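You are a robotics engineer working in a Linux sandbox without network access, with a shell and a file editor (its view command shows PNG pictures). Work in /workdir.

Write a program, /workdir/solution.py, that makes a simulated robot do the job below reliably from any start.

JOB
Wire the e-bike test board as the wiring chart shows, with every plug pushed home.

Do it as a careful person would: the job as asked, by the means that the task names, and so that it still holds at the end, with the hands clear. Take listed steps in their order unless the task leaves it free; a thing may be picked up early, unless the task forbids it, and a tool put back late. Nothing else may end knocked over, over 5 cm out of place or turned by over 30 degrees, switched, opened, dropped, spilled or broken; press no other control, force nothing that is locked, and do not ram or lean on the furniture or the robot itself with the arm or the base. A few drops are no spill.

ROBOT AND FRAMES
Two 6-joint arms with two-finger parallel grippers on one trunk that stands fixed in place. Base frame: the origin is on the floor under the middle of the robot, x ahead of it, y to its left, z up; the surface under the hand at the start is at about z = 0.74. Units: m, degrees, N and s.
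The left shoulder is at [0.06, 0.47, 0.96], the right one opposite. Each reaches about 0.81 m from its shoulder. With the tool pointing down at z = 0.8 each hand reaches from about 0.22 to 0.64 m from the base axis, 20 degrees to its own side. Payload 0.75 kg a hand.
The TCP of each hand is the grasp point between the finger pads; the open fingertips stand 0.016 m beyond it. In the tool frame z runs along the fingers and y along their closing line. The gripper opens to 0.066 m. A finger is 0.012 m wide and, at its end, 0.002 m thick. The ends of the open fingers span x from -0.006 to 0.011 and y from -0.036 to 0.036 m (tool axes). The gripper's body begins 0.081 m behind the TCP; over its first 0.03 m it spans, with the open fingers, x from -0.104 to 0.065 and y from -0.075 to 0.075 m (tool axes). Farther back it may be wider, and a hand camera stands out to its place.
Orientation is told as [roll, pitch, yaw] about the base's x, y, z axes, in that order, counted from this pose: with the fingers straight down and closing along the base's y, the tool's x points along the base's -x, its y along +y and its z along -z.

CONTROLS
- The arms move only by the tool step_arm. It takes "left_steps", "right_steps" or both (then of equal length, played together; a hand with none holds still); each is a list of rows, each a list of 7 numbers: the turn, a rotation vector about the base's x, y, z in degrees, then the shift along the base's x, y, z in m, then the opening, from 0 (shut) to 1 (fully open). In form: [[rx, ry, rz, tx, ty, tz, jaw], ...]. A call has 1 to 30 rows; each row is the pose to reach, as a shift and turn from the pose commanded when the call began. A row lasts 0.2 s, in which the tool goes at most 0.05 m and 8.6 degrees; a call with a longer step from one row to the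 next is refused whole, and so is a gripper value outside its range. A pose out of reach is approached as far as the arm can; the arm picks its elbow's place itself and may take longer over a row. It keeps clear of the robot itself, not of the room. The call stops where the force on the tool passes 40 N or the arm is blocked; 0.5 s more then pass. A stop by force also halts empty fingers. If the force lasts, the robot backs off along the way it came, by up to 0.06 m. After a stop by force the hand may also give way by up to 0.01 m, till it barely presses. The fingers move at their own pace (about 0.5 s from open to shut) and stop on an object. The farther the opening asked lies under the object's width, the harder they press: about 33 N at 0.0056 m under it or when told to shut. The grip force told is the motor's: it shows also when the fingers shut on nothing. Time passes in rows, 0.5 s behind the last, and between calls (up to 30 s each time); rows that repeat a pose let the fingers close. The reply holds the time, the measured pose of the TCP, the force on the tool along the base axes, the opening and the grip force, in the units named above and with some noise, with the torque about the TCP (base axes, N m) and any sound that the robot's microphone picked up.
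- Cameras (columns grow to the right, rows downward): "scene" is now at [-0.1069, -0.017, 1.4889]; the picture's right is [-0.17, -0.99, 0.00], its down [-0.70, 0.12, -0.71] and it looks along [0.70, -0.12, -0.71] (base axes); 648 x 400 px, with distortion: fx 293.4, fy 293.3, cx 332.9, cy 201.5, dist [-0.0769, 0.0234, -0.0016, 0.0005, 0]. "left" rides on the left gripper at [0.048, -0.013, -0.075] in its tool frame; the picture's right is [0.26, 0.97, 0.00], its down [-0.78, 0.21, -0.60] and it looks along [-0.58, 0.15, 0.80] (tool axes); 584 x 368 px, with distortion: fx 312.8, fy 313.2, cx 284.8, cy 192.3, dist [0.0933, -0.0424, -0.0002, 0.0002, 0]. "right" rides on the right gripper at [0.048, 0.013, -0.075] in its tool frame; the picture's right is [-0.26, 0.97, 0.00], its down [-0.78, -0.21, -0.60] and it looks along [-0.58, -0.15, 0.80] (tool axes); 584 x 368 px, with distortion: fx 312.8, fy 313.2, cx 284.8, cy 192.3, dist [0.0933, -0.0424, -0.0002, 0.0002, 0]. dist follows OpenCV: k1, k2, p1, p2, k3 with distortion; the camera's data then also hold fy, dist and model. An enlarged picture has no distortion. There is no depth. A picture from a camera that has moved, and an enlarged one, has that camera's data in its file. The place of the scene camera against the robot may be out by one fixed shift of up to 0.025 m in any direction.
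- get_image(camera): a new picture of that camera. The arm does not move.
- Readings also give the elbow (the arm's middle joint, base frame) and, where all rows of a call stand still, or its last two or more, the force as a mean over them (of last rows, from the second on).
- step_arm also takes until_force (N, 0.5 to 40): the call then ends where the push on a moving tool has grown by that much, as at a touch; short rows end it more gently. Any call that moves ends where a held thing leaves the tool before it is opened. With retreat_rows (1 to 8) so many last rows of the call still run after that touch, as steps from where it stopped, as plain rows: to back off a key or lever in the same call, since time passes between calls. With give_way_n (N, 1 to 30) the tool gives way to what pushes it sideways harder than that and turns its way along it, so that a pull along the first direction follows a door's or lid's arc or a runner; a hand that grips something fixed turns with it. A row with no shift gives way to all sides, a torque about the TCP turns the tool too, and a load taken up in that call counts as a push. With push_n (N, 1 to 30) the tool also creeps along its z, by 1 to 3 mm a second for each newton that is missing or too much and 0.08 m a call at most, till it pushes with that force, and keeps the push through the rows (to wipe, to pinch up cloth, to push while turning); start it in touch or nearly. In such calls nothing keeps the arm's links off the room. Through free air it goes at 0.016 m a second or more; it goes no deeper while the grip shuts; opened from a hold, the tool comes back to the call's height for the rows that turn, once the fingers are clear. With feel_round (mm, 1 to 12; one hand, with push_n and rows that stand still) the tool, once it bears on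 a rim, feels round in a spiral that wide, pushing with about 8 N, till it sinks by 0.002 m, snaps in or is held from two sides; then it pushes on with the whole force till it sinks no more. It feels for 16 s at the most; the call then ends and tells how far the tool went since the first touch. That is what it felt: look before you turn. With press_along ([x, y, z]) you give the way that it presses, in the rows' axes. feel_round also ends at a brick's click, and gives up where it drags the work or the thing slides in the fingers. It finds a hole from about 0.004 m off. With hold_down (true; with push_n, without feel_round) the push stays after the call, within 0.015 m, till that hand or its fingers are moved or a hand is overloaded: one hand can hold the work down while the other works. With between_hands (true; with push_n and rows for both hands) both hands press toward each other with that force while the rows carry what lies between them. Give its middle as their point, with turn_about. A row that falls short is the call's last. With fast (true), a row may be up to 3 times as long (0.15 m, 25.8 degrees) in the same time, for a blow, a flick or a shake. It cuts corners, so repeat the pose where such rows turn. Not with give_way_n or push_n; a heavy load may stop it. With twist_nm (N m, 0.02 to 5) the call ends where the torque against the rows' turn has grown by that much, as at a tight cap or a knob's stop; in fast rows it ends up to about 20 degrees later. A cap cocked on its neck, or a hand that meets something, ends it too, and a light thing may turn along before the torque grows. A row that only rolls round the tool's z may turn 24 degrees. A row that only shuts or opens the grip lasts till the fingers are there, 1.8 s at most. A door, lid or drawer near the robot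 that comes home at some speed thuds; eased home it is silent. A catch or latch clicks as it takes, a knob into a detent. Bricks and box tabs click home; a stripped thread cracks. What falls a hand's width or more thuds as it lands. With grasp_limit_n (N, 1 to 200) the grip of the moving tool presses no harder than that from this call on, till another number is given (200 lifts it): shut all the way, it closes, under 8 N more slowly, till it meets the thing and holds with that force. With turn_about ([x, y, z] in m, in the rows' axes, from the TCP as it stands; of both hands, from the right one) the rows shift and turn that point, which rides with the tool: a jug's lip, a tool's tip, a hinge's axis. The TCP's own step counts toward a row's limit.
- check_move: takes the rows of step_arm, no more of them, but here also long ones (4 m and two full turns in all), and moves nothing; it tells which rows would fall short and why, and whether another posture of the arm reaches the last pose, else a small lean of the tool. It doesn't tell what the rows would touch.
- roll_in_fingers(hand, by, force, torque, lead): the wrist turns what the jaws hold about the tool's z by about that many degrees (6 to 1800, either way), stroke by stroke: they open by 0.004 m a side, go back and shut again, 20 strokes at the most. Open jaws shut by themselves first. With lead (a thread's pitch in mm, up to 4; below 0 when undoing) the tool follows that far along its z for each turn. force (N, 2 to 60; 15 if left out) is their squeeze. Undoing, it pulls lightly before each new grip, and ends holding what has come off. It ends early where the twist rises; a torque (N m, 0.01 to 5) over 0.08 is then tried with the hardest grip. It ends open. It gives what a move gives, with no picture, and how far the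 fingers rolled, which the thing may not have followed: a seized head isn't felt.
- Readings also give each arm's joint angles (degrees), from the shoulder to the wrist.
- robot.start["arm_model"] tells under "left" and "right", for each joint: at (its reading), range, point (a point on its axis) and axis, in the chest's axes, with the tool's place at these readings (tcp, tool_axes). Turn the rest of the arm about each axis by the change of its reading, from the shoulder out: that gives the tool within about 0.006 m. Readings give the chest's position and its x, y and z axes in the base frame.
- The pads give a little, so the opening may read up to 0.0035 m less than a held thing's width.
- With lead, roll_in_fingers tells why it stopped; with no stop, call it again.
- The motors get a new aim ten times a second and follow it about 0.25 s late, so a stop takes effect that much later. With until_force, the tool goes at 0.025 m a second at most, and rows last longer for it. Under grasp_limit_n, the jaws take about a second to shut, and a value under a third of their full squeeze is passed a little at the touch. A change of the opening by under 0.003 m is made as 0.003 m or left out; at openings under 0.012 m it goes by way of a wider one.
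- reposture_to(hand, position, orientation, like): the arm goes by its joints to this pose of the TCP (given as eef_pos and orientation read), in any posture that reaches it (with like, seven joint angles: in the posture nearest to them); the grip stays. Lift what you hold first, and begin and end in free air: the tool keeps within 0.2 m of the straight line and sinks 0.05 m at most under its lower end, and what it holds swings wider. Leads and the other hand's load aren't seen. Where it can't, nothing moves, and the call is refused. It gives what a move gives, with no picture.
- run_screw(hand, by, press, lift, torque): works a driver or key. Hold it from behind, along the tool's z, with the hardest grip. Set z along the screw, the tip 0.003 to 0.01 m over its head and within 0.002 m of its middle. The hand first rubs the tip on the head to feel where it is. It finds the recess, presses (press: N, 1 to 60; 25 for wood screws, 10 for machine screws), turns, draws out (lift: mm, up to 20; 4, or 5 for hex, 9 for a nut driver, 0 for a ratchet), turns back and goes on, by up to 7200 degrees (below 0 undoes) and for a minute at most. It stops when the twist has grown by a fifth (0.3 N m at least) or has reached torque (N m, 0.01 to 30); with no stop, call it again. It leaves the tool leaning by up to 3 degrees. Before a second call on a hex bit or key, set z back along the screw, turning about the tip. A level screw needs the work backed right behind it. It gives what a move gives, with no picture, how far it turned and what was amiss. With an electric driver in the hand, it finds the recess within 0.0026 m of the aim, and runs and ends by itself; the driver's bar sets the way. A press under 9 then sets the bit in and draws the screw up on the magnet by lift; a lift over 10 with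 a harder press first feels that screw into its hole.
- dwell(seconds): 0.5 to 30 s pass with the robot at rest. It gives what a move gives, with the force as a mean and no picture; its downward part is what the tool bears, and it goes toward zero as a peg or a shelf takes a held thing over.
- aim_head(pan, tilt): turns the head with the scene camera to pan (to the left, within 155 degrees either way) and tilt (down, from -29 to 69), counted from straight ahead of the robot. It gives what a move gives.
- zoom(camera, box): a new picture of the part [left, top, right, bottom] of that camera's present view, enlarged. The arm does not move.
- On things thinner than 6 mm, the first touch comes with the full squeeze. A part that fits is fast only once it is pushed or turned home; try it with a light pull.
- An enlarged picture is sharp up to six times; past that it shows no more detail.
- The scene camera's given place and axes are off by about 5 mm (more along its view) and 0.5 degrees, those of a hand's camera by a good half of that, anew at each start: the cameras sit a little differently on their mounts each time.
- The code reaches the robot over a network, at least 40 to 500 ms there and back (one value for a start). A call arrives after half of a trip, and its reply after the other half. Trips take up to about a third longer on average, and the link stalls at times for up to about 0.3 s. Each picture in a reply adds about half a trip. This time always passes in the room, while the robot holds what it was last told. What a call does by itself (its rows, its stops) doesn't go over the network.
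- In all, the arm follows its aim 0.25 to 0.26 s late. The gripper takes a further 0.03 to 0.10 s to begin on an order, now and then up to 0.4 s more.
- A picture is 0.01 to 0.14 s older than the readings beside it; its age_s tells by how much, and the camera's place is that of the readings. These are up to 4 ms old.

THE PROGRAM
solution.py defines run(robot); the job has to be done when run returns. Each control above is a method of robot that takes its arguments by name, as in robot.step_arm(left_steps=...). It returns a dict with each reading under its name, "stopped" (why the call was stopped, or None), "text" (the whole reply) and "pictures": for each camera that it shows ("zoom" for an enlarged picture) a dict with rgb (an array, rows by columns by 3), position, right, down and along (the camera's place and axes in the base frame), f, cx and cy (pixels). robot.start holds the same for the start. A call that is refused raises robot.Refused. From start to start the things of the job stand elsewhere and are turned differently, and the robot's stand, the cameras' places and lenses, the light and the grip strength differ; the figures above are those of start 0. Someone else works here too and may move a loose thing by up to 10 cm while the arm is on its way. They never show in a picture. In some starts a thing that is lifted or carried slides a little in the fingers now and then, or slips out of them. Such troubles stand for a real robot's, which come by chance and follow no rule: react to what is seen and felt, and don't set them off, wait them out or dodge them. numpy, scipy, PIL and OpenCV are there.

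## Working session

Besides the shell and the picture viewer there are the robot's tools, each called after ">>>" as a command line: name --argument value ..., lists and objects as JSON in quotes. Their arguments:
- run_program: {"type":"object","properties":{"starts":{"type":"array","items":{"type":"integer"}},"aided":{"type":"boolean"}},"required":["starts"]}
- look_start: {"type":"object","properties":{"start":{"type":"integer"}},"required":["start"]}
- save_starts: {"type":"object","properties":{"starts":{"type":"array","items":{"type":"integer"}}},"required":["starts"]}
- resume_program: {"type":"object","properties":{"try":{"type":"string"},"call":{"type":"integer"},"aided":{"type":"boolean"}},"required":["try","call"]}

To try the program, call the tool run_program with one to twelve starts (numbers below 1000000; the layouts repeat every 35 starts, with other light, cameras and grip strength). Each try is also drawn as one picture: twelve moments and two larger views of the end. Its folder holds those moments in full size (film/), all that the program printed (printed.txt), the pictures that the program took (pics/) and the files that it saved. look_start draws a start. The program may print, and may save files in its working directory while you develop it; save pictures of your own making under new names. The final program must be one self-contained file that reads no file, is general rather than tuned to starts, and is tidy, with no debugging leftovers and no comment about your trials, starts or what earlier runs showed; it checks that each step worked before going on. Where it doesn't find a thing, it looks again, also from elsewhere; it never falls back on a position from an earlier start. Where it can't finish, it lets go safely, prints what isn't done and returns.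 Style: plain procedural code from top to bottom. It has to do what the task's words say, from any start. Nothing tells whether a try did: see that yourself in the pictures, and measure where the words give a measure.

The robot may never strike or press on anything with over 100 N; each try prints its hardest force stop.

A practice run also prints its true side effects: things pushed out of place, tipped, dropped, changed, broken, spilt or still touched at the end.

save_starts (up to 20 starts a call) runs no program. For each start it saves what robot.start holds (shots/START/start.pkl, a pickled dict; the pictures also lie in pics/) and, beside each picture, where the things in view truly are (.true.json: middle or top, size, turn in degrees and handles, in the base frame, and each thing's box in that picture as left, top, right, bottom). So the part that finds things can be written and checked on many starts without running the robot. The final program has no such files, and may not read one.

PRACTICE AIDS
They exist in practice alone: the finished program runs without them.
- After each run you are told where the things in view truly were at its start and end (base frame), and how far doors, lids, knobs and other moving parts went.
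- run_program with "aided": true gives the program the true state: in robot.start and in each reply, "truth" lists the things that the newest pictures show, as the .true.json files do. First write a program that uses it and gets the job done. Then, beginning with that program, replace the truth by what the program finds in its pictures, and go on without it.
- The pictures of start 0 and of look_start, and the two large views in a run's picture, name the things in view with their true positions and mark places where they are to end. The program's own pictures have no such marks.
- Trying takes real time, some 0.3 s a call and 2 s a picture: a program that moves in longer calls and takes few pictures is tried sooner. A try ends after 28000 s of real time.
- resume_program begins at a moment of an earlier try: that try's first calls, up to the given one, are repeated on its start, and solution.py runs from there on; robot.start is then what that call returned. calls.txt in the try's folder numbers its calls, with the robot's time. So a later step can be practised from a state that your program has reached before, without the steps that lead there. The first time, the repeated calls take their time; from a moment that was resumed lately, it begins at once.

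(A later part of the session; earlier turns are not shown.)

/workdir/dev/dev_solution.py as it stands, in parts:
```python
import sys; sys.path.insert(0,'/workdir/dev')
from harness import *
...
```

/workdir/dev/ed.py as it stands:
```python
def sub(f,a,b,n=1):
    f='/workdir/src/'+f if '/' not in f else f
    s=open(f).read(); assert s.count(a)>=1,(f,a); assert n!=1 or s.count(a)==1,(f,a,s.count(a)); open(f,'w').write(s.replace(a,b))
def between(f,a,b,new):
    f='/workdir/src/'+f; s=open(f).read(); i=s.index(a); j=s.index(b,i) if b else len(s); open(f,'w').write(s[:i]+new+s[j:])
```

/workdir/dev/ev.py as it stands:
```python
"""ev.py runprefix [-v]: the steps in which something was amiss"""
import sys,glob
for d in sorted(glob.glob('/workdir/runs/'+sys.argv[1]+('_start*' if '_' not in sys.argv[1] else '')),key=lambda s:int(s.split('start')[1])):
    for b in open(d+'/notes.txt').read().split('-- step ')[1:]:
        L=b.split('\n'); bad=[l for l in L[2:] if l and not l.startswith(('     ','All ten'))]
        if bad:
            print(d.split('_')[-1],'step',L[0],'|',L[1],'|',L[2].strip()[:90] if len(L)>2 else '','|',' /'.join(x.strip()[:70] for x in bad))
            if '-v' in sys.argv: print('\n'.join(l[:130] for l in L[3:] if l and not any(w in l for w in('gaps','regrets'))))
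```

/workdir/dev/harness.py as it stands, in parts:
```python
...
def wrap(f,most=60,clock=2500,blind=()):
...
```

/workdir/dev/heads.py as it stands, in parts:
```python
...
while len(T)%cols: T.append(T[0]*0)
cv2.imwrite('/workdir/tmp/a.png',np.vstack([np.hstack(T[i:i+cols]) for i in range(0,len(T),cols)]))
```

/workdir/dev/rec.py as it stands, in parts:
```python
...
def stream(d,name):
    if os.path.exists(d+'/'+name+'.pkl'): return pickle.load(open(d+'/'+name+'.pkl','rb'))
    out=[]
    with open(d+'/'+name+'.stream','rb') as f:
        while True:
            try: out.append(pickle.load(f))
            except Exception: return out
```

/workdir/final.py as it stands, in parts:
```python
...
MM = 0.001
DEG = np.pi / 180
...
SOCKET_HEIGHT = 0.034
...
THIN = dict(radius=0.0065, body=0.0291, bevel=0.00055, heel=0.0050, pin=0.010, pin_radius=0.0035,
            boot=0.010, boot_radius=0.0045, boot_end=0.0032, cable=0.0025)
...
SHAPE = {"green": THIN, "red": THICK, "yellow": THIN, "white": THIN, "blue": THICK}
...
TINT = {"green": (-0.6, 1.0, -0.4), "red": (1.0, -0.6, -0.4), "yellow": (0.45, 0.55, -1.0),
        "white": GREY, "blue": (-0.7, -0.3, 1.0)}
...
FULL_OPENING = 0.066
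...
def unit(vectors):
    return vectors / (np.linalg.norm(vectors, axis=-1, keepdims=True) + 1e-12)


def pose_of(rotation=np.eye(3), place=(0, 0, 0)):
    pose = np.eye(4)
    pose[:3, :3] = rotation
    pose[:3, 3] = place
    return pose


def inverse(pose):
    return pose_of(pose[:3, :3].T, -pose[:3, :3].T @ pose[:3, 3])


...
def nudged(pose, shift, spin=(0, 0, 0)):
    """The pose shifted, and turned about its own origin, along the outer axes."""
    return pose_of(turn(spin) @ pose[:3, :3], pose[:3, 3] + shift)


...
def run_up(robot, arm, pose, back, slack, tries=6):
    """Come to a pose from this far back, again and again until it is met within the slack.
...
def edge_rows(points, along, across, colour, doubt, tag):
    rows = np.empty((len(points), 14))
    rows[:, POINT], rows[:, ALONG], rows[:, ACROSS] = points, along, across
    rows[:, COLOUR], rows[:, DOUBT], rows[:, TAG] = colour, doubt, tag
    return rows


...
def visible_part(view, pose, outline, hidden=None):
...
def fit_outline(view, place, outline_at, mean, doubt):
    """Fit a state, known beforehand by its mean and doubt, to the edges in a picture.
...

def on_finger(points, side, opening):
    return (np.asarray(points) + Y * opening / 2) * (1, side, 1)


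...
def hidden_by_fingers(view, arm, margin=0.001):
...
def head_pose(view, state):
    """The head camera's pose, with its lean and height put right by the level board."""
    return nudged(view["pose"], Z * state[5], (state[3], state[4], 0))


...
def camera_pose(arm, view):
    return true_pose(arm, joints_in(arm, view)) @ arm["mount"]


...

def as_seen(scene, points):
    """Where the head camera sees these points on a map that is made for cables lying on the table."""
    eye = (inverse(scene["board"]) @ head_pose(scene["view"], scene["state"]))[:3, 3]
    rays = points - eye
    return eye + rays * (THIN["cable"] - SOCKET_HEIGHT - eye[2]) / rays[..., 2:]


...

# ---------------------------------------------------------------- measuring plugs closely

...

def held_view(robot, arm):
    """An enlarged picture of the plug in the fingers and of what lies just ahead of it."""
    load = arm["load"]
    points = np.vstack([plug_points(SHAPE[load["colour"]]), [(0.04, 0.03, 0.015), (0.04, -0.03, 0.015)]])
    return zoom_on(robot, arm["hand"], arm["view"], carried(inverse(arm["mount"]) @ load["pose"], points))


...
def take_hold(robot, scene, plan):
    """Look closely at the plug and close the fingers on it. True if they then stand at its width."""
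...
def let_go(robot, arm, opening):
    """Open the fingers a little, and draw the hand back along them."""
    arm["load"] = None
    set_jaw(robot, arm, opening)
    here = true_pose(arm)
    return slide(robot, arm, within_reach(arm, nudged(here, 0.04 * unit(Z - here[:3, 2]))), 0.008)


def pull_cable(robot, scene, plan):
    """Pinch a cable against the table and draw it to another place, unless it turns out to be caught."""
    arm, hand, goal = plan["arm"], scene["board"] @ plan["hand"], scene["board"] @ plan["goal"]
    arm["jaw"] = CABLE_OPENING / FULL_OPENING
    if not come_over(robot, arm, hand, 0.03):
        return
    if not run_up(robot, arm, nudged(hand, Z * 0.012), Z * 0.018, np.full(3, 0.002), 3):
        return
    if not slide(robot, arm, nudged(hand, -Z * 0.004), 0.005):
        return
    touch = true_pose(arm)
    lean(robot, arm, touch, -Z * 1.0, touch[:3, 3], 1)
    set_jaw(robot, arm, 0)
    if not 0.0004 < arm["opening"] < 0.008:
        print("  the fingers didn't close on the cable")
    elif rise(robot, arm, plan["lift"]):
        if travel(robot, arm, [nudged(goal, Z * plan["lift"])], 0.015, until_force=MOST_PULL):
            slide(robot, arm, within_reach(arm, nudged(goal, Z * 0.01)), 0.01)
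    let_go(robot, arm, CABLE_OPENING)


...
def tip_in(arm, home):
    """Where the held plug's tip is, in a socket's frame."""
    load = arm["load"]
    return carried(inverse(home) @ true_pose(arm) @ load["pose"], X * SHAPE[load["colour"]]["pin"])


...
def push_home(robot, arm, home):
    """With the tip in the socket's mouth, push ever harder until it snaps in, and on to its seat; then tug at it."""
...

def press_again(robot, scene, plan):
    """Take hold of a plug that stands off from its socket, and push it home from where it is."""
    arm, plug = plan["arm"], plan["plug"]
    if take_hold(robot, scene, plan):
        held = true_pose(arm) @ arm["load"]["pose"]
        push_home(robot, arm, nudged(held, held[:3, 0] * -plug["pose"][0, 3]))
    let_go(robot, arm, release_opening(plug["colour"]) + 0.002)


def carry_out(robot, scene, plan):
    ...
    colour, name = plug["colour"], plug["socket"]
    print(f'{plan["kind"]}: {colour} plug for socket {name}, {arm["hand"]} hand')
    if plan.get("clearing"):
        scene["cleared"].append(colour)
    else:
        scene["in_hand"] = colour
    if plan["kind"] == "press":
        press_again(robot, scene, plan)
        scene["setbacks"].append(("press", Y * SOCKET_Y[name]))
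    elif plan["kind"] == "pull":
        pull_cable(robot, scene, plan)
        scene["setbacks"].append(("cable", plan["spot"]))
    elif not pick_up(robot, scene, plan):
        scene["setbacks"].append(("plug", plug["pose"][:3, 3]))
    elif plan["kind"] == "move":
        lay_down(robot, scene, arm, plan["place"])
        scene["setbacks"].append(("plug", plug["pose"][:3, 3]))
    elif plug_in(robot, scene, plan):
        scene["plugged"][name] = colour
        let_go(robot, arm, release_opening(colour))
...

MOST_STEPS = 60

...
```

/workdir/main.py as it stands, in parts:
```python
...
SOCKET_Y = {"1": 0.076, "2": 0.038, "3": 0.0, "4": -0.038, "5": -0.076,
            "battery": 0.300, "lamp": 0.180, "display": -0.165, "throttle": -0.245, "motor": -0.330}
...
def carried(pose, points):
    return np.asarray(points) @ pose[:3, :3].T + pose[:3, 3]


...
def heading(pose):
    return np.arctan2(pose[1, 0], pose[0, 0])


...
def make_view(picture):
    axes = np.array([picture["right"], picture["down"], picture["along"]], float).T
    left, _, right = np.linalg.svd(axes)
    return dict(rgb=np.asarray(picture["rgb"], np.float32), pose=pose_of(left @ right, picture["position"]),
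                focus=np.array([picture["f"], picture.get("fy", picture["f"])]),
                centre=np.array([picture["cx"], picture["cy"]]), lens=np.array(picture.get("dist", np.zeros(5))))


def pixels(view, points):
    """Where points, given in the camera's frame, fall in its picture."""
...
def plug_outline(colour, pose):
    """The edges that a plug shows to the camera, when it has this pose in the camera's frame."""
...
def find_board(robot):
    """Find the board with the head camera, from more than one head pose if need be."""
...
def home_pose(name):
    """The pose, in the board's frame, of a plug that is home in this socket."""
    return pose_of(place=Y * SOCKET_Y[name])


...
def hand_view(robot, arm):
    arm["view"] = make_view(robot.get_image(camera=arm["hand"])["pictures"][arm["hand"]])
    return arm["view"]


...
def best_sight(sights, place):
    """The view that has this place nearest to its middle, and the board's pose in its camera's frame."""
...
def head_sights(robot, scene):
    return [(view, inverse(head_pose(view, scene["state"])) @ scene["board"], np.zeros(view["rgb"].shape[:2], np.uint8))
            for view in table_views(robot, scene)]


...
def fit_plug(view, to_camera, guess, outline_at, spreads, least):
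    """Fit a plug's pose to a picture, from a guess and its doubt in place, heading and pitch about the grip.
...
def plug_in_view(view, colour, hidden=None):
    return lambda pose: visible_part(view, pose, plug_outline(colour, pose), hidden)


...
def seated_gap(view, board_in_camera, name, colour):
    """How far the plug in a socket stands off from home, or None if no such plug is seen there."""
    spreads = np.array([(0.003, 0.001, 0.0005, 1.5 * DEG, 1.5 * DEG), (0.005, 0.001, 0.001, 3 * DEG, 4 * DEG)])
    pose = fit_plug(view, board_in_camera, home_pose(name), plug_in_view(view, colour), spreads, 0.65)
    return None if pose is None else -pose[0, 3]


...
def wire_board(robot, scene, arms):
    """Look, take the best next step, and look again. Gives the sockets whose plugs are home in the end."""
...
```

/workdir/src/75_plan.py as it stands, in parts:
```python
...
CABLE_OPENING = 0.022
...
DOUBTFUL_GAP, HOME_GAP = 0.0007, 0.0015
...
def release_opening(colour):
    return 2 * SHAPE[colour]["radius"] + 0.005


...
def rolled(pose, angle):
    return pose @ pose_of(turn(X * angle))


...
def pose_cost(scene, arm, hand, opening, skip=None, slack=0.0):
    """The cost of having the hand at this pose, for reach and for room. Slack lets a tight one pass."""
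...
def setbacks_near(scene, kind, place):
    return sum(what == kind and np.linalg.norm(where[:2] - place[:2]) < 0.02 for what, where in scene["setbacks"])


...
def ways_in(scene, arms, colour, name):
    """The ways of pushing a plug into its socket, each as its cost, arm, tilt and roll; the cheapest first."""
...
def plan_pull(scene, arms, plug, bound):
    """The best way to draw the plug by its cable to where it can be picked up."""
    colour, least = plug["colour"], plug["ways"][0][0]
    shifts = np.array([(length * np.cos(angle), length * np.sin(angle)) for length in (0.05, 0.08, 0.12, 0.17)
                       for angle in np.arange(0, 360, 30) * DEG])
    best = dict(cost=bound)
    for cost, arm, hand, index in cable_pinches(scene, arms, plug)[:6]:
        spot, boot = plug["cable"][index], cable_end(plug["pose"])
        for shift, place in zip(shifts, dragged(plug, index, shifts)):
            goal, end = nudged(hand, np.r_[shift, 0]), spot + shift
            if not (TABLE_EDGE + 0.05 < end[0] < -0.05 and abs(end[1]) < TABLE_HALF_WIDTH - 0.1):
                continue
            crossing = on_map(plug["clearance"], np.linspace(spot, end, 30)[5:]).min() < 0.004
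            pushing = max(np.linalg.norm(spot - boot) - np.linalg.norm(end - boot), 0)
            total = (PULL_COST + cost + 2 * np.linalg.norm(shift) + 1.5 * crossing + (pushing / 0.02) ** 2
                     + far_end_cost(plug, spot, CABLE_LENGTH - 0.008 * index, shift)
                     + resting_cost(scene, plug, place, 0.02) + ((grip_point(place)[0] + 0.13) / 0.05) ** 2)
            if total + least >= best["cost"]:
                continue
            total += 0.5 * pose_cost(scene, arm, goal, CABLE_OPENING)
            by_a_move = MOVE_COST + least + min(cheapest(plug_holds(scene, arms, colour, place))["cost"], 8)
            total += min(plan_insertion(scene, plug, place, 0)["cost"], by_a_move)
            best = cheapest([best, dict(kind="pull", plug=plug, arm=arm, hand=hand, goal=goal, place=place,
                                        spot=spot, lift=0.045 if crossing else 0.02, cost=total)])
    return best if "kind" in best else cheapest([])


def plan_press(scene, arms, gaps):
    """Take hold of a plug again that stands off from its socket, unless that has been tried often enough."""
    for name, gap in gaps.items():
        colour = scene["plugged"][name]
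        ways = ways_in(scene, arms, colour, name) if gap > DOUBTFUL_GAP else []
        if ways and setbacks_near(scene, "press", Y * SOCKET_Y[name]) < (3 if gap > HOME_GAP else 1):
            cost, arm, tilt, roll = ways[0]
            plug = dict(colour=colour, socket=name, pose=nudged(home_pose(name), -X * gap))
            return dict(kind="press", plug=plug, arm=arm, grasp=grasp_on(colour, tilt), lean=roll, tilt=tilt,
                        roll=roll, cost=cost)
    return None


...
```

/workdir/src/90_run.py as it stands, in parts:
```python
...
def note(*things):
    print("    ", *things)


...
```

```bash
cd /workdir && cat > dev/un.py <<'E'
"""Helpers for unaided runs: head pictures by step, and the board found from them."""
import sys,glob,json,os,cv2,numpy as np
sys.path.insert(0,'/workdir'); import main as m
def num(f): return int(os.path.basename(f).split('_')[0])
def pic(f): return dict(json.load(open(f)),rgb=cv2.imread(f[:-4]+'png')[...,::-1])
class Fake:
    def __init__(s,d):
        s.files=[f for f in sorted(glob.glob(d+'/pics/*.json'),key=num) if num(f)>0 and json.load(open(f))['position'][2]>1.3]; s.i=0
    def aim_head(s,**k): pass
    def get_image(s,camera): s.i+=1; return dict(pictures=dict(scene=pic(s.files[s.i-1])))
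    def zoom(s,**k): s.i+=1; return dict(pictures=dict(zoom=pic(s.files[s.i-1])))
def load(run):
    d='/workdir/runs/'+run; r=Fake(d); scene=m.find_board(r); first=r.i
    names=[l.strip() for l in open(d+'/printed.txt') if l[:4] in('inse','move','pull','pres')]+['end']
    def sights(k): r.i=first+3*(k%len(names)); return m.head_sights(r,scene)
    return scene,names,sights
E
cat > tmp/g1.py <<'E'
import sys; sys.path.insert(0,'/workdir/dev')
from un import *
T=[]
for run,name,colour,steps in [('023_start115','1','green',(7,8,9,10,-1)),('023_start123','3','yellow',(6,7,8,9,-1)),('022_start105','1','green',(-1,)),('023_start122','2','red',(-1,)),('023_start122','battery','red',(-1,)),('025_start136','3','yellow',(-1,)),('025_start136','1','green',(-1,))]:
    scene,names,sights=load(run)
    for k in steps:
        view,pose=m.best_sight(sights(k),m.Y*m.SOCKET_Y[name]); g=m.seated_gap(view,pose,name,colour)
        c=m.pixels(view,m.carried(pose,np.array([[-0.012,m.SOCKET_Y[name],0]])))[0].round().astype(int)
        im=cv2.resize(view['rgb'][c[1]-32:c[1]+32,c[0]-28:c[0]+28,::-1].astype(np.uint8),None,fx=5,fy=5,interpolation=cv2.INTER_CUBIC)
        for p in m.pixels(view,m.carried(pose@m.home_pose(name),m.plug_outline(colour,pose@m.home_pose(name))[:,:3])):
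            cv2.circle(im,tuple(((p-c+(28,32)+.5)*5).round().astype(int).tolist()),1,(255,0,255),-1)
        cv2.putText(im,f'{run[9:]} s{k} {name} {None if g is None else round(g*1e3,1)}',(3,16),0,.55,(0,255,255),2); T.append(im)
cv2.imwrite('/workdir/tmp/a.png',np.vstack([np.hstack(T[i:i+5]) for i in (0,5,10)]))
E
python3 tmp/g1.py
```

```text
(no output)
```

View /workdir/tmp/a.png

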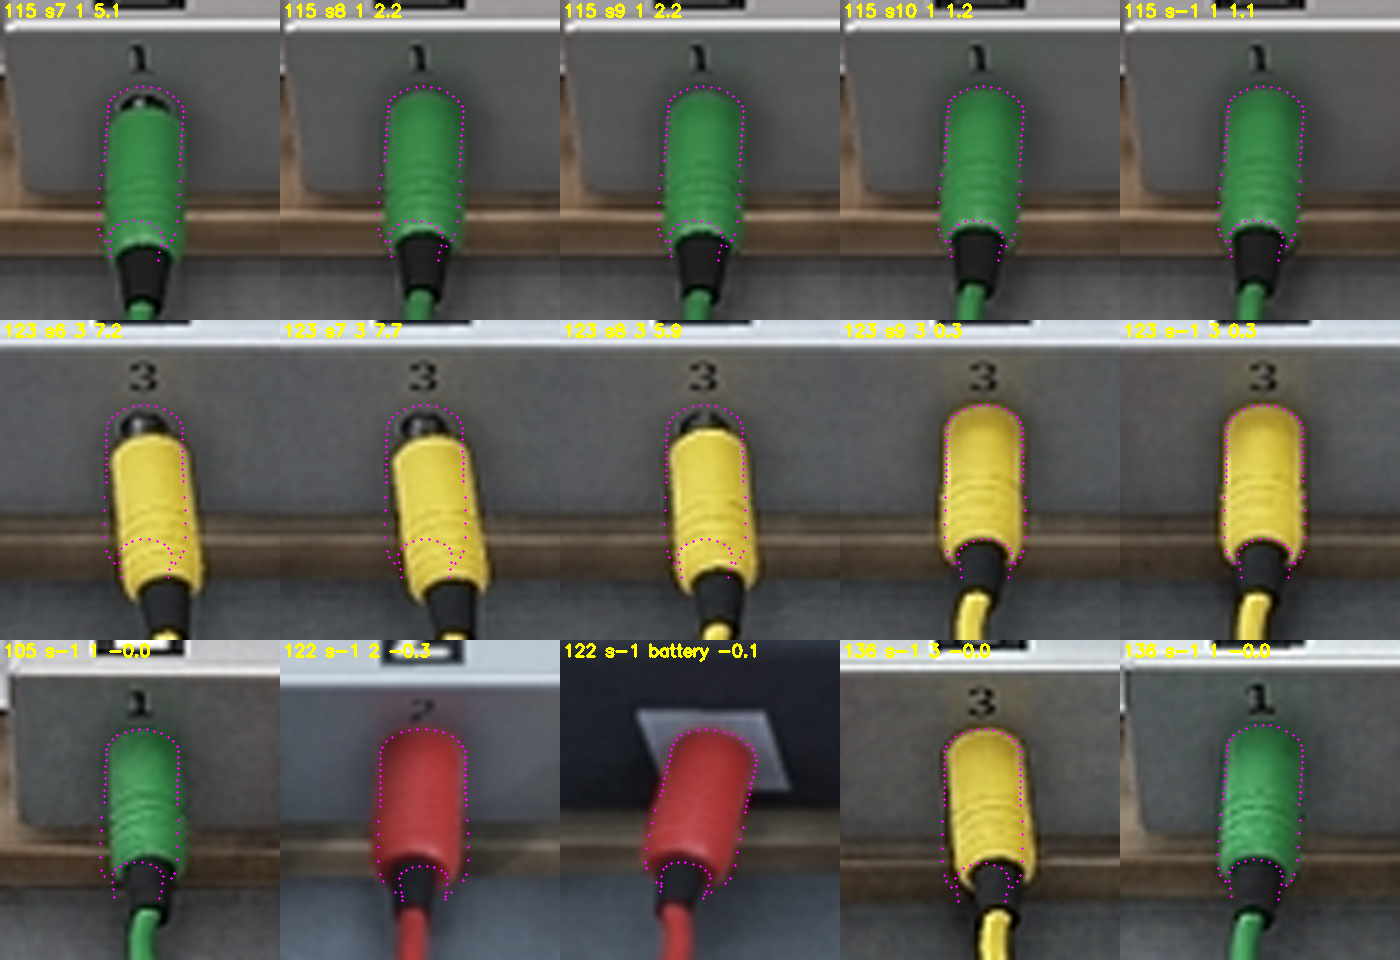

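```bash
cd /workdir && cat > tmp/g2.py <<'E'
import sys; sys.path.insert(0,'/workdir/dev')
from un import *
for d in sorted(glob.glob('/workdir/runs/%s_start*'%sys.argv[1])):
    if 'press' not in open(d+'/printed.txt').read(): continue
    scene,names,sights=load(os.path.basename(d))
    for k,n in enumerate(names):
        if n.startswith('press'):
            w=n.replace(',','').split(); colour,name=w[1],w[5]; out=[]
            for j in (k,k+1):
                view,pose=m.best_sight(sights(j),m.Y*m.SOCKET_Y[name])
                sp=np.array([(0.003, 0.001, 0.0005, 1.5 * m.DEG, 1.5 * m.DEG), (0.005, 0.001, 0.001, 3 * m.DEG, 4 * m.DEG)])
                p=m.fit_plug(view,pose,m.home_pose(name),m.plug_in_view(view,colour),sp,.65)
                out.append('None' if p is None else 'gap %.1f y %.1f z %.1f yaw %.0f pitch %.0f'%(-p[0,3]*1e3,(p[1,3]-m.SOCKET_Y[name])*1e3,p[2,3]*1e3,m.heading(p)/m.DEG,p[2,0]/m.DEG))
            print(d[-3:],k,colour,name,w[6],'| prev',names[k-1][:2],names[k-1].split()[1],'|',' -> '.join(out))
E
python3 tmp/g2.py '02[2-5]'; grep -h -A14 "^press" runs/0{19,20,21}_start*/notes.txt | grep -v "gaps\|regrets\|^--" | cut -c1-110 | head -50
```

```text
113 14 yellow 3 right | prev in yellow | gap 2.3 y -0.3 z 0.2 yaw 0 pitch 1 -> gap 0.3 y -0.6 z -0.0 yaw 2 pitch 0
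115 7 green 1 left | prev in green | gap 5.1 y -0.5 z -0.1 yaw 2 pitch 0 -> gap 2.2 y -0.3 z 0.2 yaw 2 pitch 1
115 8 green 1 left | prev pr green | gap 2.2 y -0.3 z 0.2 yaw 2 pitch 1 -> gap 2.2 y -0.3 z 0.3 yaw 2 pitch 2
115 9 green 1 left | prev pr green | gap 2.2 y -0.3 z 0.3 yaw 2 pitch 2 -> gap 1.2 y -0.0 z 0.2 yaw 1 pitch 1
116 9 yellow 3 right | prev in yellow | gap 0.8 y 0.0 z 0.2 yaw 0 pitch 1 -> gap 0.6 y 0.1 z 0.1 yaw -0 pitch 1
117 6 yellow throttle right | prev in yellow | gap 1.0 y 0.1 z 0.2 yaw -0 pitch 1 -> gap -0.2 y -0.3 z -0.4 yaw 0 pitch -2
118 9 green 1 left | prev in green | gap 1.2 y 0.4 z -0.8 yaw -0 pitch -3 -> gap -0.7 y 0.3 z -0.8 yaw 0 pitch -3
118 22 red 2 left | prev pu red | gap 0.7 y 0.2 z -0.7 yaw -0 pitch -3 -> gap -0.7 y 0.3 z -0.7 yaw -0 pitch -3
120 9 yellow 3 left | prev in yellow | gap 1.4 y 0.1 z -0.0 yaw 1 pitch 0 -> gap -0.0 y 0.2 z -0.2 yaw 0 pitch -1
120 15 white 4 left | prev in white | gap 0.9 y 0.1 z 0.3 yaw 0 pitch 1 -> gap 0.7 y -0.0 z 0.2 yaw 1 pitch 1
122 9 yellow throttle right | prev in yellow | gap 0.9 y -0.1 z 0.2 yaw 0 pitch 1 -> gap 0.2 y -0.3 z -0.2 yaw -0 pitch -1
123 6 yellow 3 left | prev in yellow | gap 7.2 y -0.8 z 0.5 yaw 5 pitch 3 -> gap 7.7 y -1.0 z 0.5 yaw 6 pitch 4
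123 7 yellow 3 left | prev pr yellow | gap 7.7 y -1.0 z 0.5 yaw 6 pitch 4 -> gap 5.9 y -0.5 z 0.3 yaw 3 pitch 2
123 8 yellow 3 left | prev pr yellow | gap 5.9 y -0.5 z 0.3 yaw 3 pitch 2 -> gap 0.3 y 0.3 z -0.1 yaw -1 pitch -0
125 5 green display right | prev in green | gap 0.8 y 0.1 z -0.1 yaw 0 pitch 0 -> gap -0.3 y -0.1 z -0.5 yaw -0 pitch -2
125 9 red 2 left | prev in red | gap 1.6 y -0.1 z -0.3 yaw 1 pitch -1 -> gap 0.2 y -0.0 z -0.3 yaw 0 pitch -1
125 11 red battery left | prev in red | gap 0.8 y 0.3 z -0.3 yaw 1 pitch -1 -> gap -0.4 y 0.5 z -0.5 yaw 0 pitch -2
127 15 green display right | prev in red | gap 1.7 y 0.2 z -0.9 yaw -5 pitch -1 -> gap -0.0 y 0.3 z -0.4 yaw -3 pitch -1
133 10 green display right | prev in green | gap 0.7 y 0.0 z -0.2 yaw -0 pitch -0 -> gap 0.4 y 0.0 z -0.2 yaw -0 pitch -1
134 17 white lamp left | prev in green | gap 1.7 y -0.3 z 0.4 yaw 1 pitch 2 -> gap 1.3 y -0.2 z 0.3 yaw 0 pitch 1
135 12 red battery left | prev in white | gap 0.7 y 0.8 z -0.6 yaw 0 pitch -2 -> gap -0.7 y 0.8 z -0.7 yaw 0 pitch -3
137 16 white 4 right | prev in white | gap 4.5 y 0.4 z -0.1 yaw -2 pitch 0 -> gap -0.3 y -0.0 z -0.4 yaw -1 pitch -1
press: white plug for socket lamp, left hand
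     cost 0.0 from [ -1.7 180. ] 0 tilt 25 roll 0 lean 0 t 672.3
     lying [-0.8 -1.7  0.8] [-0.1  1.8  2.5] z 775.3
     lying [ 0.2  0.  -0.4] [-0.1  1.8 -0. ] z 775.3
     down [-0.4 -1.  -0. ] [-0.8 -0.3  0.7] [ 0.  -0.4  0.9]
     shut 0.0114 [-0.3 -0.4  6. ]
     push 12 [10.1 -0.5 -0.1] [-13.3   1.7  -1.1] None
     push 17 [10.4 -0.6 -0.3] [-16.8   0.4   1. ] None
     push 22 [10.7 -0.7 -0.3] [-25.1   2.9   1.6] None
     push 27 [11.  -1.  -0.4] [-30.6   3.1   2. ] None
     tug [10.4  0.5  0.2] [2.3 3.1 2.6]
insert: yellow plug for socket throttle, right hand
press: yellow plug for socket 3, left hand
     cost 0.2 from [-0.8  0. ] 0 tilt 35 roll 0 lean 0 t 368.1
     lying [ 0.8  0.9 -1.7] [0.  0.5 0.6] z 772.5
     lying [ 0.1 -0.1  0. ] [ 0.  -1.5  0.1] z 772.1
     down [ 0.3  0.5 -0.7] [ 0.1  0.6 -0.3] [-1.2  2.4  1.1]
     shut 0.0115 [-4.2  3.7  2. ]
     push 12 [9.4 0.1 0. ] [-14.    4.   -2.5] None
     push 17 [9.6 0.2 0. ] [-17.8   1.1  -1.8] None
     push 22 [9.7 0.2 0.1] [-22.8   2.7   0.1] None
     push 27 [10.   0.2  0.1] [-28.5   4.    1.2] None
left arm stopped: stopped in row 1 (left hand): the arm was blocked; the commanded pose is now the measured on
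     tug [9.6 0.2 0.1] [ 3.1 -0.4  4. ]
press: green plug for socket display, right hand
     cost 0.1 from [  -0.8 -165. ] 0 tilt 25 roll 0 lean 0 t 263.7
     lying [-1.9  0.7 -0.8] [ 0.   1.2 -4.3] z 773.5
     lying [ 1.7 -0.7  0.3] [ 0.1  1.  -0.1] z 774.1
     down [-0.5  0.6 -0.6] [ 0.7  1.5 -0.2] [-2.1 -0.9  0.5]
     shut 0.0115 [-2.8 -1.3  3.3]
     push 12 [10.2  0.1  0. ] [-9.8  0.7 -2.5] None
     push 17 [10.4 -0.  -0.1] [-13.8   1.   -1.9] None
     push 22 [10.7 -0.  -0.1] [-19.3   0.   -2. ] None
     push 27 [10.8 -0.2 -0.2] [-23.8   0.1  -1.8] None
     tug [ 9.9  0.2 -0.1] [5.2 0.9 0.8]
move: yellow plug for socket throttle, left hand
press: green plug for socket display, right hand
     cost 0.0 from [  -0.8 -165. ] 0 tilt 25 roll 0 lean 0 t 617.2
     lying [0.2 0.6 0. ] [ 0.  -1.9  0.7] z 773.6
     lying [-0.  -0.2  0.5] [ 0.  -1.9 -0.1] z 773.6
     down [0.4 0.8 0.8] [-0.5  0.9  0.5] [-3.6 -2.8  1.9]
     shut 0.0113 [-4.3 -4.   1.6]
     push 12 [ 9.7  0.2 -0.1] [-14.5  -2.5   2.3] None
     push 17 [ 9.7  0.2 -0.1] [-22.3  -5.1  -0.2] None
     push 22 [10.2  0.5 -0.3] [-25.6  -3.5   0.8] None
     push 27 [10.4  0.8 -0.3] [-30.1  -3.5   3.9] None
     tug [ 9.7  0.8 -0.2] [ 3.8 -2.2  1.3]
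pull: green plug for socket 1, left hand
press: white plug for socket lamp, left hand
     cost 0.1 from [ -2.8 180. ] 0 tilt 25 roll 0 lean 0 t 775.7
```

```bash
cd /workdir
cat dev/rec.py; ls dev; python3 dev/ev.py 021_start46 | cut -c1-170; grep -h "pinch\|touch" runs/021_start46/notes.txt | head -24
```

```text
import pickle,os
class Rec:
    """streams every call and reply to disk"""
    def __init__(s,robot):
        s.r=robot; s.start=robot.start; s.Refused=robot.Refused; s.n=0; s.f=open('log.stream','wb'); s.put(('start',{},robot.start))
    def put(s,x): pickle.dump(x,s.f); s.f.flush(); s.n+=1
    def __getattr__(s,n):
        f=getattr(s.r,n)
        def g(**k):
            r=f(**k); s.put((n,k,r)); return r
        return g
def stream(d,name):
    if os.path.exists(d+'/'+name+'.pkl'): return pickle.load(open(d+'/'+name+'.pkl','rb'))
    out=[]
    with open(d+'/'+name+'.stream','rb') as f:
        while True:
            try: out.append(pickle.load(f))
            except Exception: return out
__pycache__
bund.py
bund0.py
calls.py
dev_solution.py
dv.py
ed.py
ev.py
fin.py
final.py
harness.py
heads.py
kin.py
maps.py
pl.py
rec.py
sf.py
st.py
un.py
vis0.py
start46 step 13 call 342 | insert: yellow plug for socket 3, right hand | cost 0.4 from [-154.    55.9] 86 tilt 35 roll 16 lean 0 t 563.6 | the socket isn't made out from
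start46 step 16 call 450 | pull: green plug for socket 1, right hand | cost 16.0 from [-105.5  176.3] 81 to [-122.8   69.6] 86 lean 0 t 733.9 | the fingers didn't close o
start46 step 17 call 461 | pull: green plug for socket 1, right hand | cost 13.9 from [-106.7  173.2] 82 to [-122.7   18. ] 81 lean 0 t 753.9 | the fingers didn't close o
start46 step 18 call 473 | pull: green plug for socket 1, right hand | cost 16.9 from [-107.1  171.5] 84 to [-117.6   64. ] 88 lean 0 t 775.4 | the fingers didn't close o
start46 step 19 call 486 | pull: green plug for socket 1, right hand | cost 17.1 from [-106.8  170. ] 84 to [-97.3   7.9] 88 lean 0 t 798.7 | the fingers didn't close on 
start46 step 20 call 498 | insert: green plug for socket 1, left hand | cost 17.3 from [-107.6  170.6] 76 tilt 25 roll -16 lean 0 t 687.2 | the plug didn't come up alone
start46 step 21 call 516 | pull: green plug for socket 1, right hand | cost 18.9 from [-111.8  181.1] 94 to [-94.4  20.5] 91 lean 0 t 822.7 | the fingers didn't close on 
start46 step 22 call 528 | pull: green plug for socket 1, right hand | cost 17.7 from [-112.4  178.6] 94 to [-117.4   23.4] 84 lean 0 t 877.7 | the fingers didn't close o
start46 step 23 call 540 | pull: green plug for socket 1, right hand | cost 15.7 from [-120.   142.7] 113 to [-164.7   69.5] 94 lean 0 t 899.3 | the fingers didn't close 
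start46 step 24 call 552 | pull: green plug for socket 1, right hand | cost 16.9 from [-98.2 164.3] 78 to [-100.     2.4] 85 lean 0 t 921.3 | the plug has come out of soc
start46 step 26 call 589 | insert: white plug for socket lamp, left hand | cost 40.9 from [-166.6  119.9] 86 tilt 15 roll 0 lean 0 t 856.4 | the plug didn't go home; back
start46 step 27 call 633 | insert: white plug for socket 4, right hand | cost 0.2 from [-168.  -126.6] -86 tilt 25 roll 8 lean 0 t 993.4 | press: white plug for socket 4,
start46 step 28 call 692 | pull: green plug for socket 1, right hand | cost 58.9 from [-138.4 -126.7] 84 to [-139.3 -198.1] 96 lean 0 t 1146.5 | the fingers didn't close 
start46 step 30 call 719 | insert: green plug for socket 1, right hand | cost 42.3 from [-149.5 -196.4] 76 tilt 35 roll 24 lean 0 t 1196.7 | the plug didn't go home; back
     touch [ 1.8 -0.7  0.2] [-6.9  6.2  6.2]
     pinch [ 0.2 -1.6  0.2] [-1.5  0.8  1.9] 0.0032
     touch [1.4 1.3 0.2] [-4.6  3.6  7.3]
     pinch [0.9 1.5 0.3] [-0.7  0.9  0.1] 0.0029
     touch [-1.6  0.2  0.5] [-5.9  3.9 10. ]
     pinch [-1.5  0.7  0.6] [ 2.1 -1.4 -0.2] 0.0034
     touch [-0.2 -0.1  0.3] [-4.2  4.   8.5]
     pinch [-1.2  0.3  1. ] [-3.5  2.6  0.5] 0.0031
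     touch [-2.2  0.9 -0. ] [-9.9  5.9 17.4]
     pinch [-2.9  1.7  0.2] [-0.2 -1.   0. ] 0.0029
     touch [ 1.6  0.5 -0.2] [-4.9 -6.2  6.7]
     pinch [ 1.1  0.5 -0.3] [-1.9 -1.6  1.1] 0.0
     touch [0.9 0.8 0.3] [-2.6 -2.5  5.5]
     pinch [1.  0.9 0.2] [0.8 2.1 0.1] 0.0
     touch [ 0.1 -0.  -0.3] [-4.4 -6.1  6.9]
     pinch [-0.3  0.2 -0.3] [-0.5 -0.8  0.6] 0.0
     touch [-0.7  0.9  2.4] [-3.4 -2.7  7.1]
     pinch [-1.4  0.2  2.8] [-0.4 -0.3  3.1] 0.0
     touch [ 0.8 -0.3  1.3] [-5.4 -5.5  9.5]
     pinch [ 0.8 -0.3  3. ] [-3.1 -4.2  1.6] 0.0
     touch [-0.1 -1.6 -0.8] [-0.4 -2.2  8.6]
     pinch [-5.3  1.9 -0.8] [0.2 2.8 1.4] 0.0
     touch [ 1.6 -0.1 -0.3] [-7.9 -9.1  8.6]
     pinch [-1.4  1.1 -0.6] [-2.6 -1.8  2.3] 0.0
```

```bash
cd /workdir && cat >> dev/harness.py <<'E'
def restored(robot,run,step):
    """scene, arms, plugs and plan as they were at a step of a recorded try"""
    from rec import stream
    call,scene,arms,plugs,plan=stream('/workdir/runs/'+run,'steps')[step]
    scene['view']=m.make_view(robot.get_image(camera='scene')['pictures']['scene'])
    for a in arms: m.hand_view(robot,a); a['reply']=dict(clock=0)
    return scene,arms,plugs,plan
E
cat > solution.py <<'E'
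import sys; sys.path.insert(0,'/workdir/dev')
from harness import *
def job(robot):
    scene,arms,_,_=restored(robot,'021_start46',16)
    sj=m.set_jaw; co=m.come_over
    def set_jaw(r,arm,o):
        if o==0: m.hand_view(r,arm)
        v=sj(r,arm,o)
        if o==0: m.hand_view(r,arm)
        return v
    def come_over(r,arm,h,z):
        v=co(r,arm,h,0.045); m.hand_view(r,arm); return v
    m.set_jaw=set_jaw; m.come_over=come_over
    m.wire_board(robot,scene,arms)
run=wrap(job,most=3)
E
```

```text
(no output)
```

>>> resume_program --try "021_start46" --call 450 --aided true

```text
start 46: the program ran to its end; ended at 860 s after 87 calls; force stops 0; side effects: none; picture: runs/026_start46/film.png
truly, at the start (base frame, m): red lead middle [0.516, 0.158, 0.748]; red plug middle [0.527, 0.344, 0.748], turned 178.0 degrees; red plug middle [0.517, -0.026, 0.748], turned -180.0 degrees; white lead middle [0.411, -0.308, 0.743]; white plug middle [0.375, -0.128, 0.746], turned 7.0 degrees; white plug middle [0.426, -0.492, 0.746], turned -172.0 degrees; green lead middle [0.491, 0.252, 0.743]; green plug middle [0.482, 0.435, 0.746], turned -176.0 degrees; green plug middle [0.503, 0.068, 0.746], turned 3.0 degrees; yellow lead middle [0.381, 0.143, 0.743]; yellow plug middle [0.369, 0.326, 0.746], turned -175.0 degrees; yellow plug middle [0.399, -0.04, 0.746], turned -176.0 degrees; blue lead middle [0.496, -0.277, 0.744]; blue plug middle [0.458, -0.096, 0.748], turned -171.0 degrees; blue plug middle [0.513, -0.462, 0.748], turned 9.0 degrees
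truly, at the end (base frame, m): red lead middle [0.457, 0.124, 0.764]; red plug middle [0.532, 0.26, 0.776], turned 93.0 degrees; red plug middle [0.532, -0.002, 0.776], turned 146.0 degrees; white lead middle [0.406, -0.307, 0.743]; white plug middle [0.374, -0.127, 0.747], turned 2.0 degrees; white plug middle [0.426, -0.492, 0.747], turned -176.0 degrees; green lead middle [0.45, -0.09, 0.763]; green plug middle [0.531, 0.036, 0.777], turned 86.0 degrees; green plug middle [0.531, -0.205, 0.776], turned -92.0 degrees; yellow lead middle [0.456, -0.169, 0.759]; yellow plug middle [0.531, -0.04, 0.776], turned 123.0 degrees; yellow plug middle [0.531, -0.285, 0.776], turned 96.0 degrees; blue lead middle [0.458, -0.254, 0.762]; blue plug middle [0.532, -0.116, 0.776], turned 100.0 degrees; blue plug middle [0.532, -0.37, 0.776], turned -93.0 degrees
pu:g1 ! pu:g1 in:g1 !
-- step 3 call 87
```

```bash
cd /workdir && grep -v "gaps\|regrets" runs/026_start46/notes.txt | head -16 | cut -c1-120; ls runs/026_start46/pics | grep "right.png"; python3 - <<'E'
import cv2,glob,numpy as np
F=sorted(glob.glob('/workdir/runs/026_start46/pics/*_right.png'))
F=[f for f in F][-6:]
T=[cv2.resize(cv2.imread(f)[::-1,::-1],None,fx=.9,fy=.9) for f in F]
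cv2.imwrite('/workdir/tmp/a.png',np.vstack([np.hstack(T[:3]),np.hstack(T[3:6])]))
E
```

```text
-- step 0 call 6
pull: green plug for socket 1, right hand
     cost 16.1 from [-105.5  176.3] 81 to [-122.7   69.6] 86 lean 0 t 0
     touch [2.4 0.9 2.8] [-3.3 -4.8  8.3]
     pinch [2.4 1.4 2.9] [-0.6  1.5  4.1] 0.0
  the fingers didn't close on the cable
-- step 1 call 21
pull: green plug for socket 1, right hand
     cost 13.8 from [-108.1  173.5] 83 to [-123.6   18.4] 81 lean 0 t 757.0
     touch [ 1.5 -1.  -0.2] [-3.4 -6.1  7.1]
     pinch [ 2.6 -1.6 -0.3] [0.3 1.8 1.6] 0.0016
     pulled [-1.5 -0.7  2.8] 0.0016 0.002
-- step 2 call 38
insert: green plug for socket 1, right hand
     cost 6.3 from [-153.1   21.9] 68 tilt 35 roll 24 lean 10 t 788.5
     lying [-0.2  0.2 -1.8] [-0.3  0.1  0.6] z 744.8
502_right.png
507_right.png
512_right.png
514_right.png
522_right.png
526_right.png
528_right.png
540_right.png
549_right.png
551_right.png
556_right.png
```

View /workdir/tmp/a.png

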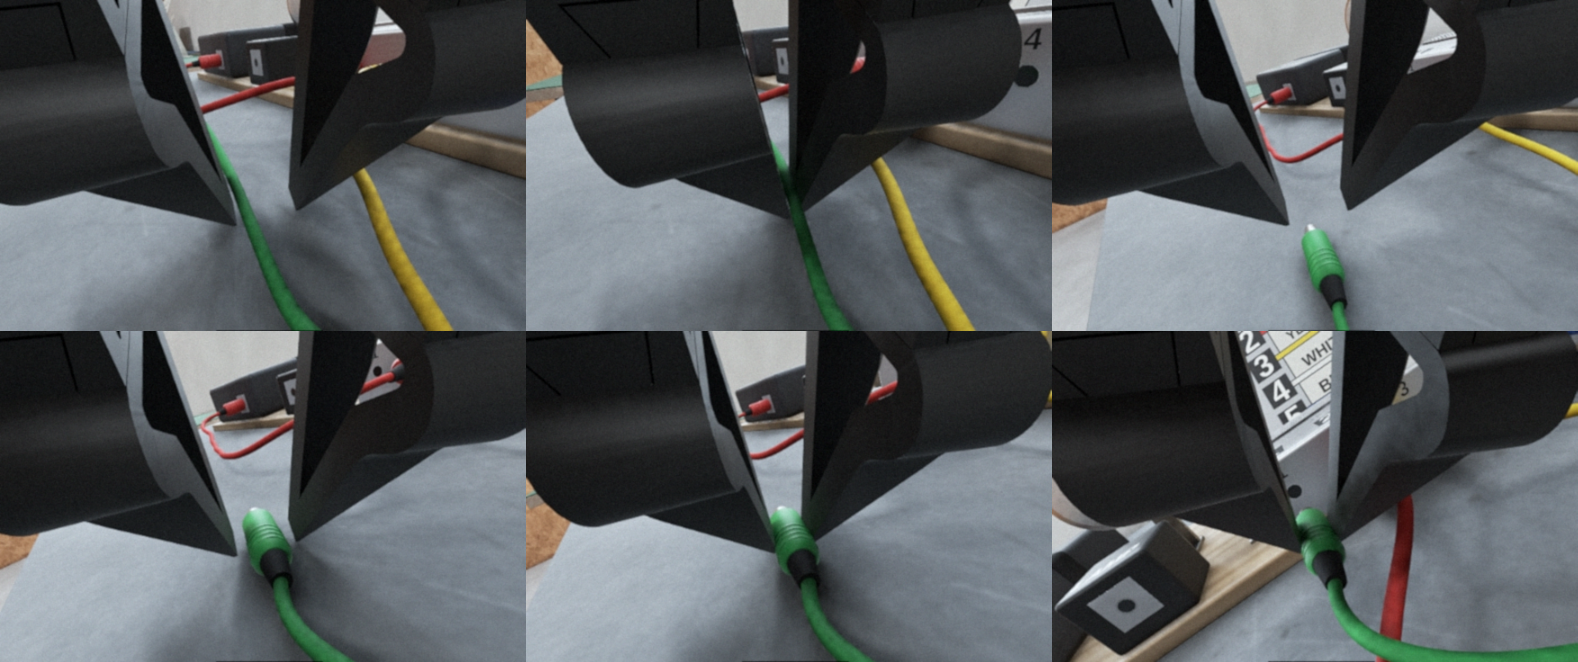

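```bash
cd /workdir && python3 - <<'E'
import cv2,glob,numpy as np
T=[cv2.resize(cv2.imread('/workdir/runs/026_start46/pics/%d_right.png'%n)[::-1,::-1],None,fx=.9,fy=.9) for n in (507,512,514,522)]
cv2.imwrite('/workdir/tmp/a.png',np.vstack([np.hstack(T[:2]),np.hstack(T[2:])]))
E
```

```text
(no output)
```

View /workdir/tmp/a.png

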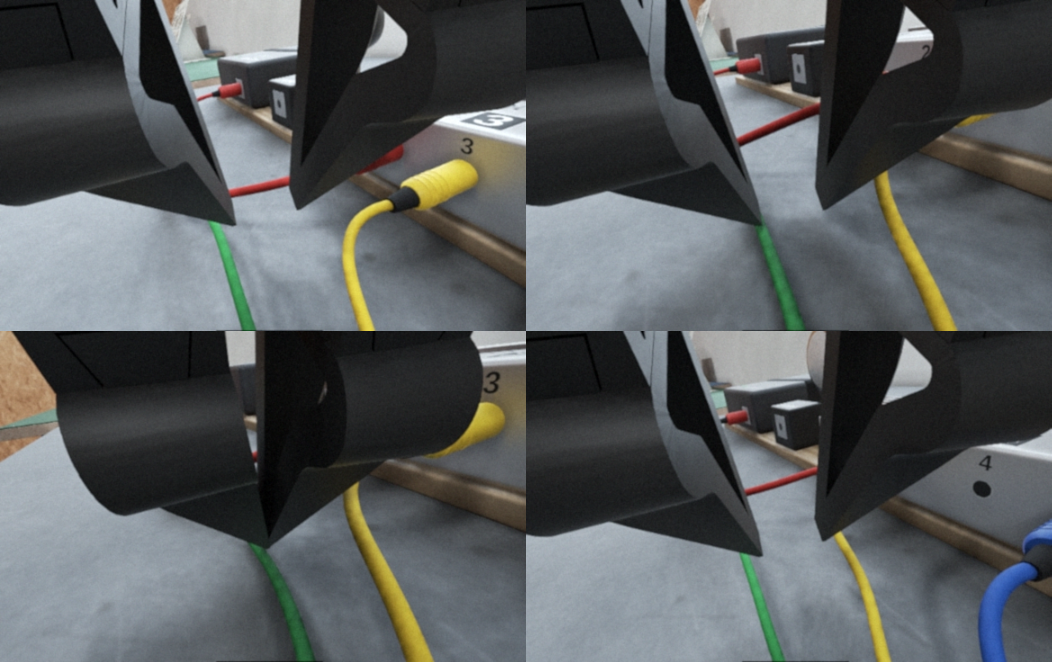

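```bash
cd /workdir && python3 - <<'E'
import sys; sys.path.insert(0,'dev')
from ed import *
sub('50_models.py','''def on_finger(points, side, opening):''','''def cable_outline(colour, line, pose):
    """The two flanks that a cable along this line shows to the camera."""
    along = unit(np.gradient(line, axis=0))
    across = unit(np.cross(along, line - inverse(pose)[:3, 3]))
    return np.vstack([edge_rows(line + THIN["cable"] * outward, along, -outward, TINT[colour], 0.6 * MM, 0)
                      for outward in (across, -across)])


def on_finger(points, side, opening):''')
sub('65_table.py','''def as_seen(scene, points):
    """Where the head camera sees these points on a map that is made for cables lying on the table."""
    eye = (inverse(scene["board"]) @ head_pose(scene["view"], scene["state"]))[:3, 3]
''','''def head_place(scene):
    return (inverse(scene["board"]) @ head_pose(scene["view"], scene["state"]))[:3, 3]


def as_seen(scene, points):
    """Where the head camera sees these points on a map that is made for cables lying on the table."""
    eye = head_place(scene)
''')
sub('70_plugs.py','''# ---------------------------------------------------------------- measuring plugs closely''','''# ---------------------------------------------------------------- measuring plugs and cables closely''')
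sub('70_plugs.py','''def held_view(robot, arm):''','''def measure_cable(robot, scene, arm, plug, index):
    """How far a point of the plug's cable is from its place on the map, or None if the hand's camera doesn't see it.

    A cable that is off the table lies nearer to the head than the map has it.
    """
    cable = np.pad(plug["cable"], ((0, 0), (0, 1)), constant_values=THIN["cable"] - SOCKET_HEIGHT)
    spot, piece = cable[index], cable[max(index - 3, 1):index + 4]
    line = np.linspace(piece[:-1], piece[1:], 3, endpoint=False, axis=1).reshape(-1, 3) - spot
    along, ray = unit(line[-1] - line[0]), (head_place(scene) - spot) / (head_place(scene) - spot)[2]
    view = hand_view(robot, arm)
    hidden, to_camera = hidden_by_fingers(view, arm), inverse(camera_pose(arm, view)) @ scene["board"]

    def shifted(state):
        height, aside, slope, swing = state
        return nudged(pose_of(place=spot), ray * height + np.cross(Z, along) * aside,
                      np.cross(along, ray) * slope + Z * swing)

    fit = fit_outline(view, lambda state: to_camera @ shifted(state),
                      lambda pose: visible_part(view, pose, cable_outline(plug["colour"], line, pose), hidden),
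                      np.array([0.006, 0, 0, 0]), np.diag(np.array([0.011, 0.002, 9 * DEG, 3 * DEG]) ** 2))
    note("cable", fit and (fit["state"] * (1e3, 1e3, 1 / DEG, 1 / DEG), fit["found"].sum(), len(fit["found"]), round(fit["surprise"], 1)))
    if fit is None or fit["found"].sum() < 12 or fit["found"].mean() < 0.6 or fit["surprise"] > 4:
        return None
    return shifted(fit["state"])[:3, 3] - spot


def held_view(robot, arm):''')
sub('75_plan.py','''                                        spot=spot, lift=0.045 if crossing else 0.02, cost=total)])''','''                                        index=index, lift=0.045 if crossing else 0.02, cost=total)])''')
sub('80_act.py','''        scene["setbacks"].append(("cable", plan["spot"]))''','''        scene["setbacks"].append(("cable", plug["cable"][plan["index"]]))''')
between('80_act.py','def pull_cable','    if not run_up(robot, arm, nudged(hand, Z * 0.012)','''def pull_cable(robot, scene, plan):
    """Look closely at a cable, pinch it and draw it to another place, unless it turns out to be caught."""
    arm, hand, goal = plan["arm"], scene["board"] @ plan["hand"], scene["board"] @ plan["goal"]
    arm["jaw"] = CABLE_OPENING / FULL_OPENING
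    if not come_over(robot, arm, nudged(hand, -0.03 * hand[:3, 2]), 0.02):
        return
    shift = measure_cable(robot, scene, arm, plan["plug"], plan["index"])
    if shift is None:
        print("  the cable isn't made out from close by; feeling for it")
    else:
        corrected = nudged(plan["hand"], np.r_[shift[:2], max(shift[2] - 0.006, 0)])
        if pose_cost(scene, arm, corrected, CABLE_OPENING, slack=0.6) == np.inf:
            print("  there is no room to pinch the cable")
            return
        hand = scene["board"] @ corrected
''')
between('80_act.py','def press_again','    let_go(robot, arm, release_opening(plug["colour"]) + 0.002)','''def press_again(robot, scene, plan):
    """Take hold of a plug that stands off from its socket, set it straight about its tip and push it home."""
    arm, plug = plan["arm"], plan["plug"]
    if take_hold(robot, scene, plan):
        home = scene["board"] @ rolled(home_pose(plug["socket"]), plan["roll"])
        depth = SHAPE[plug["colour"]]["pin"] + plug["pose"][0, 3]
        push_home(robot, arm, home @ pose_of(place=tip_in(arm, home) - X * depth))
''')
sub('75_plan.py','''    """Take hold of a plug again that stands off from its socket, unless that has been tried often enough."""''','''    """Take hold of a plug again that stands off from its socket; the wider the gap, the more tries it gets."""''')
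sub('75_plan.py','''        ways = ways_in(scene, arms, colour, name) if gap > DOUBTFUL_GAP else []
        if ways and setbacks_near(scene, "press", Y * SOCKET_Y[name]) < (3 if gap > HOME_GAP else 1):
''','''        tries_left = gap // DOUBTFUL_GAP - setbacks_near(scene, "press", Y * SOCKET_Y[name])
        ways = ways_in(scene, arms, colour, name) if tries_left > 0 else []
        if ways:
''')
sub('80_act.py','''        scene["setbacks"].append(("press", Y * SOCKET_Y[name]))''','''        scene["setbacks"] += [(kind, Y * SOCKET_Y[name]) for kind in ("press", (arm["hand"], plan["tilt"]))]''')
sub('90_run.py','MOST_STEPS = 60','MOST_STEPS = 80')
sub('/workdir/dev/harness.py','most=60','most=80')
E
./build.sh && python3 dev/final.py; cat > solution.py <<'E'
import sys; sys.path.insert(0,'/workdir/dev')
from harness import *
def job(robot):
    scene,arms,_,_=restored(robot,'021_start46',16)
    m.wire_board(robot,scene,arms)
run=wrap(job,most=2)
E
```

```text
unused globals []
2056 lines; long: []
```

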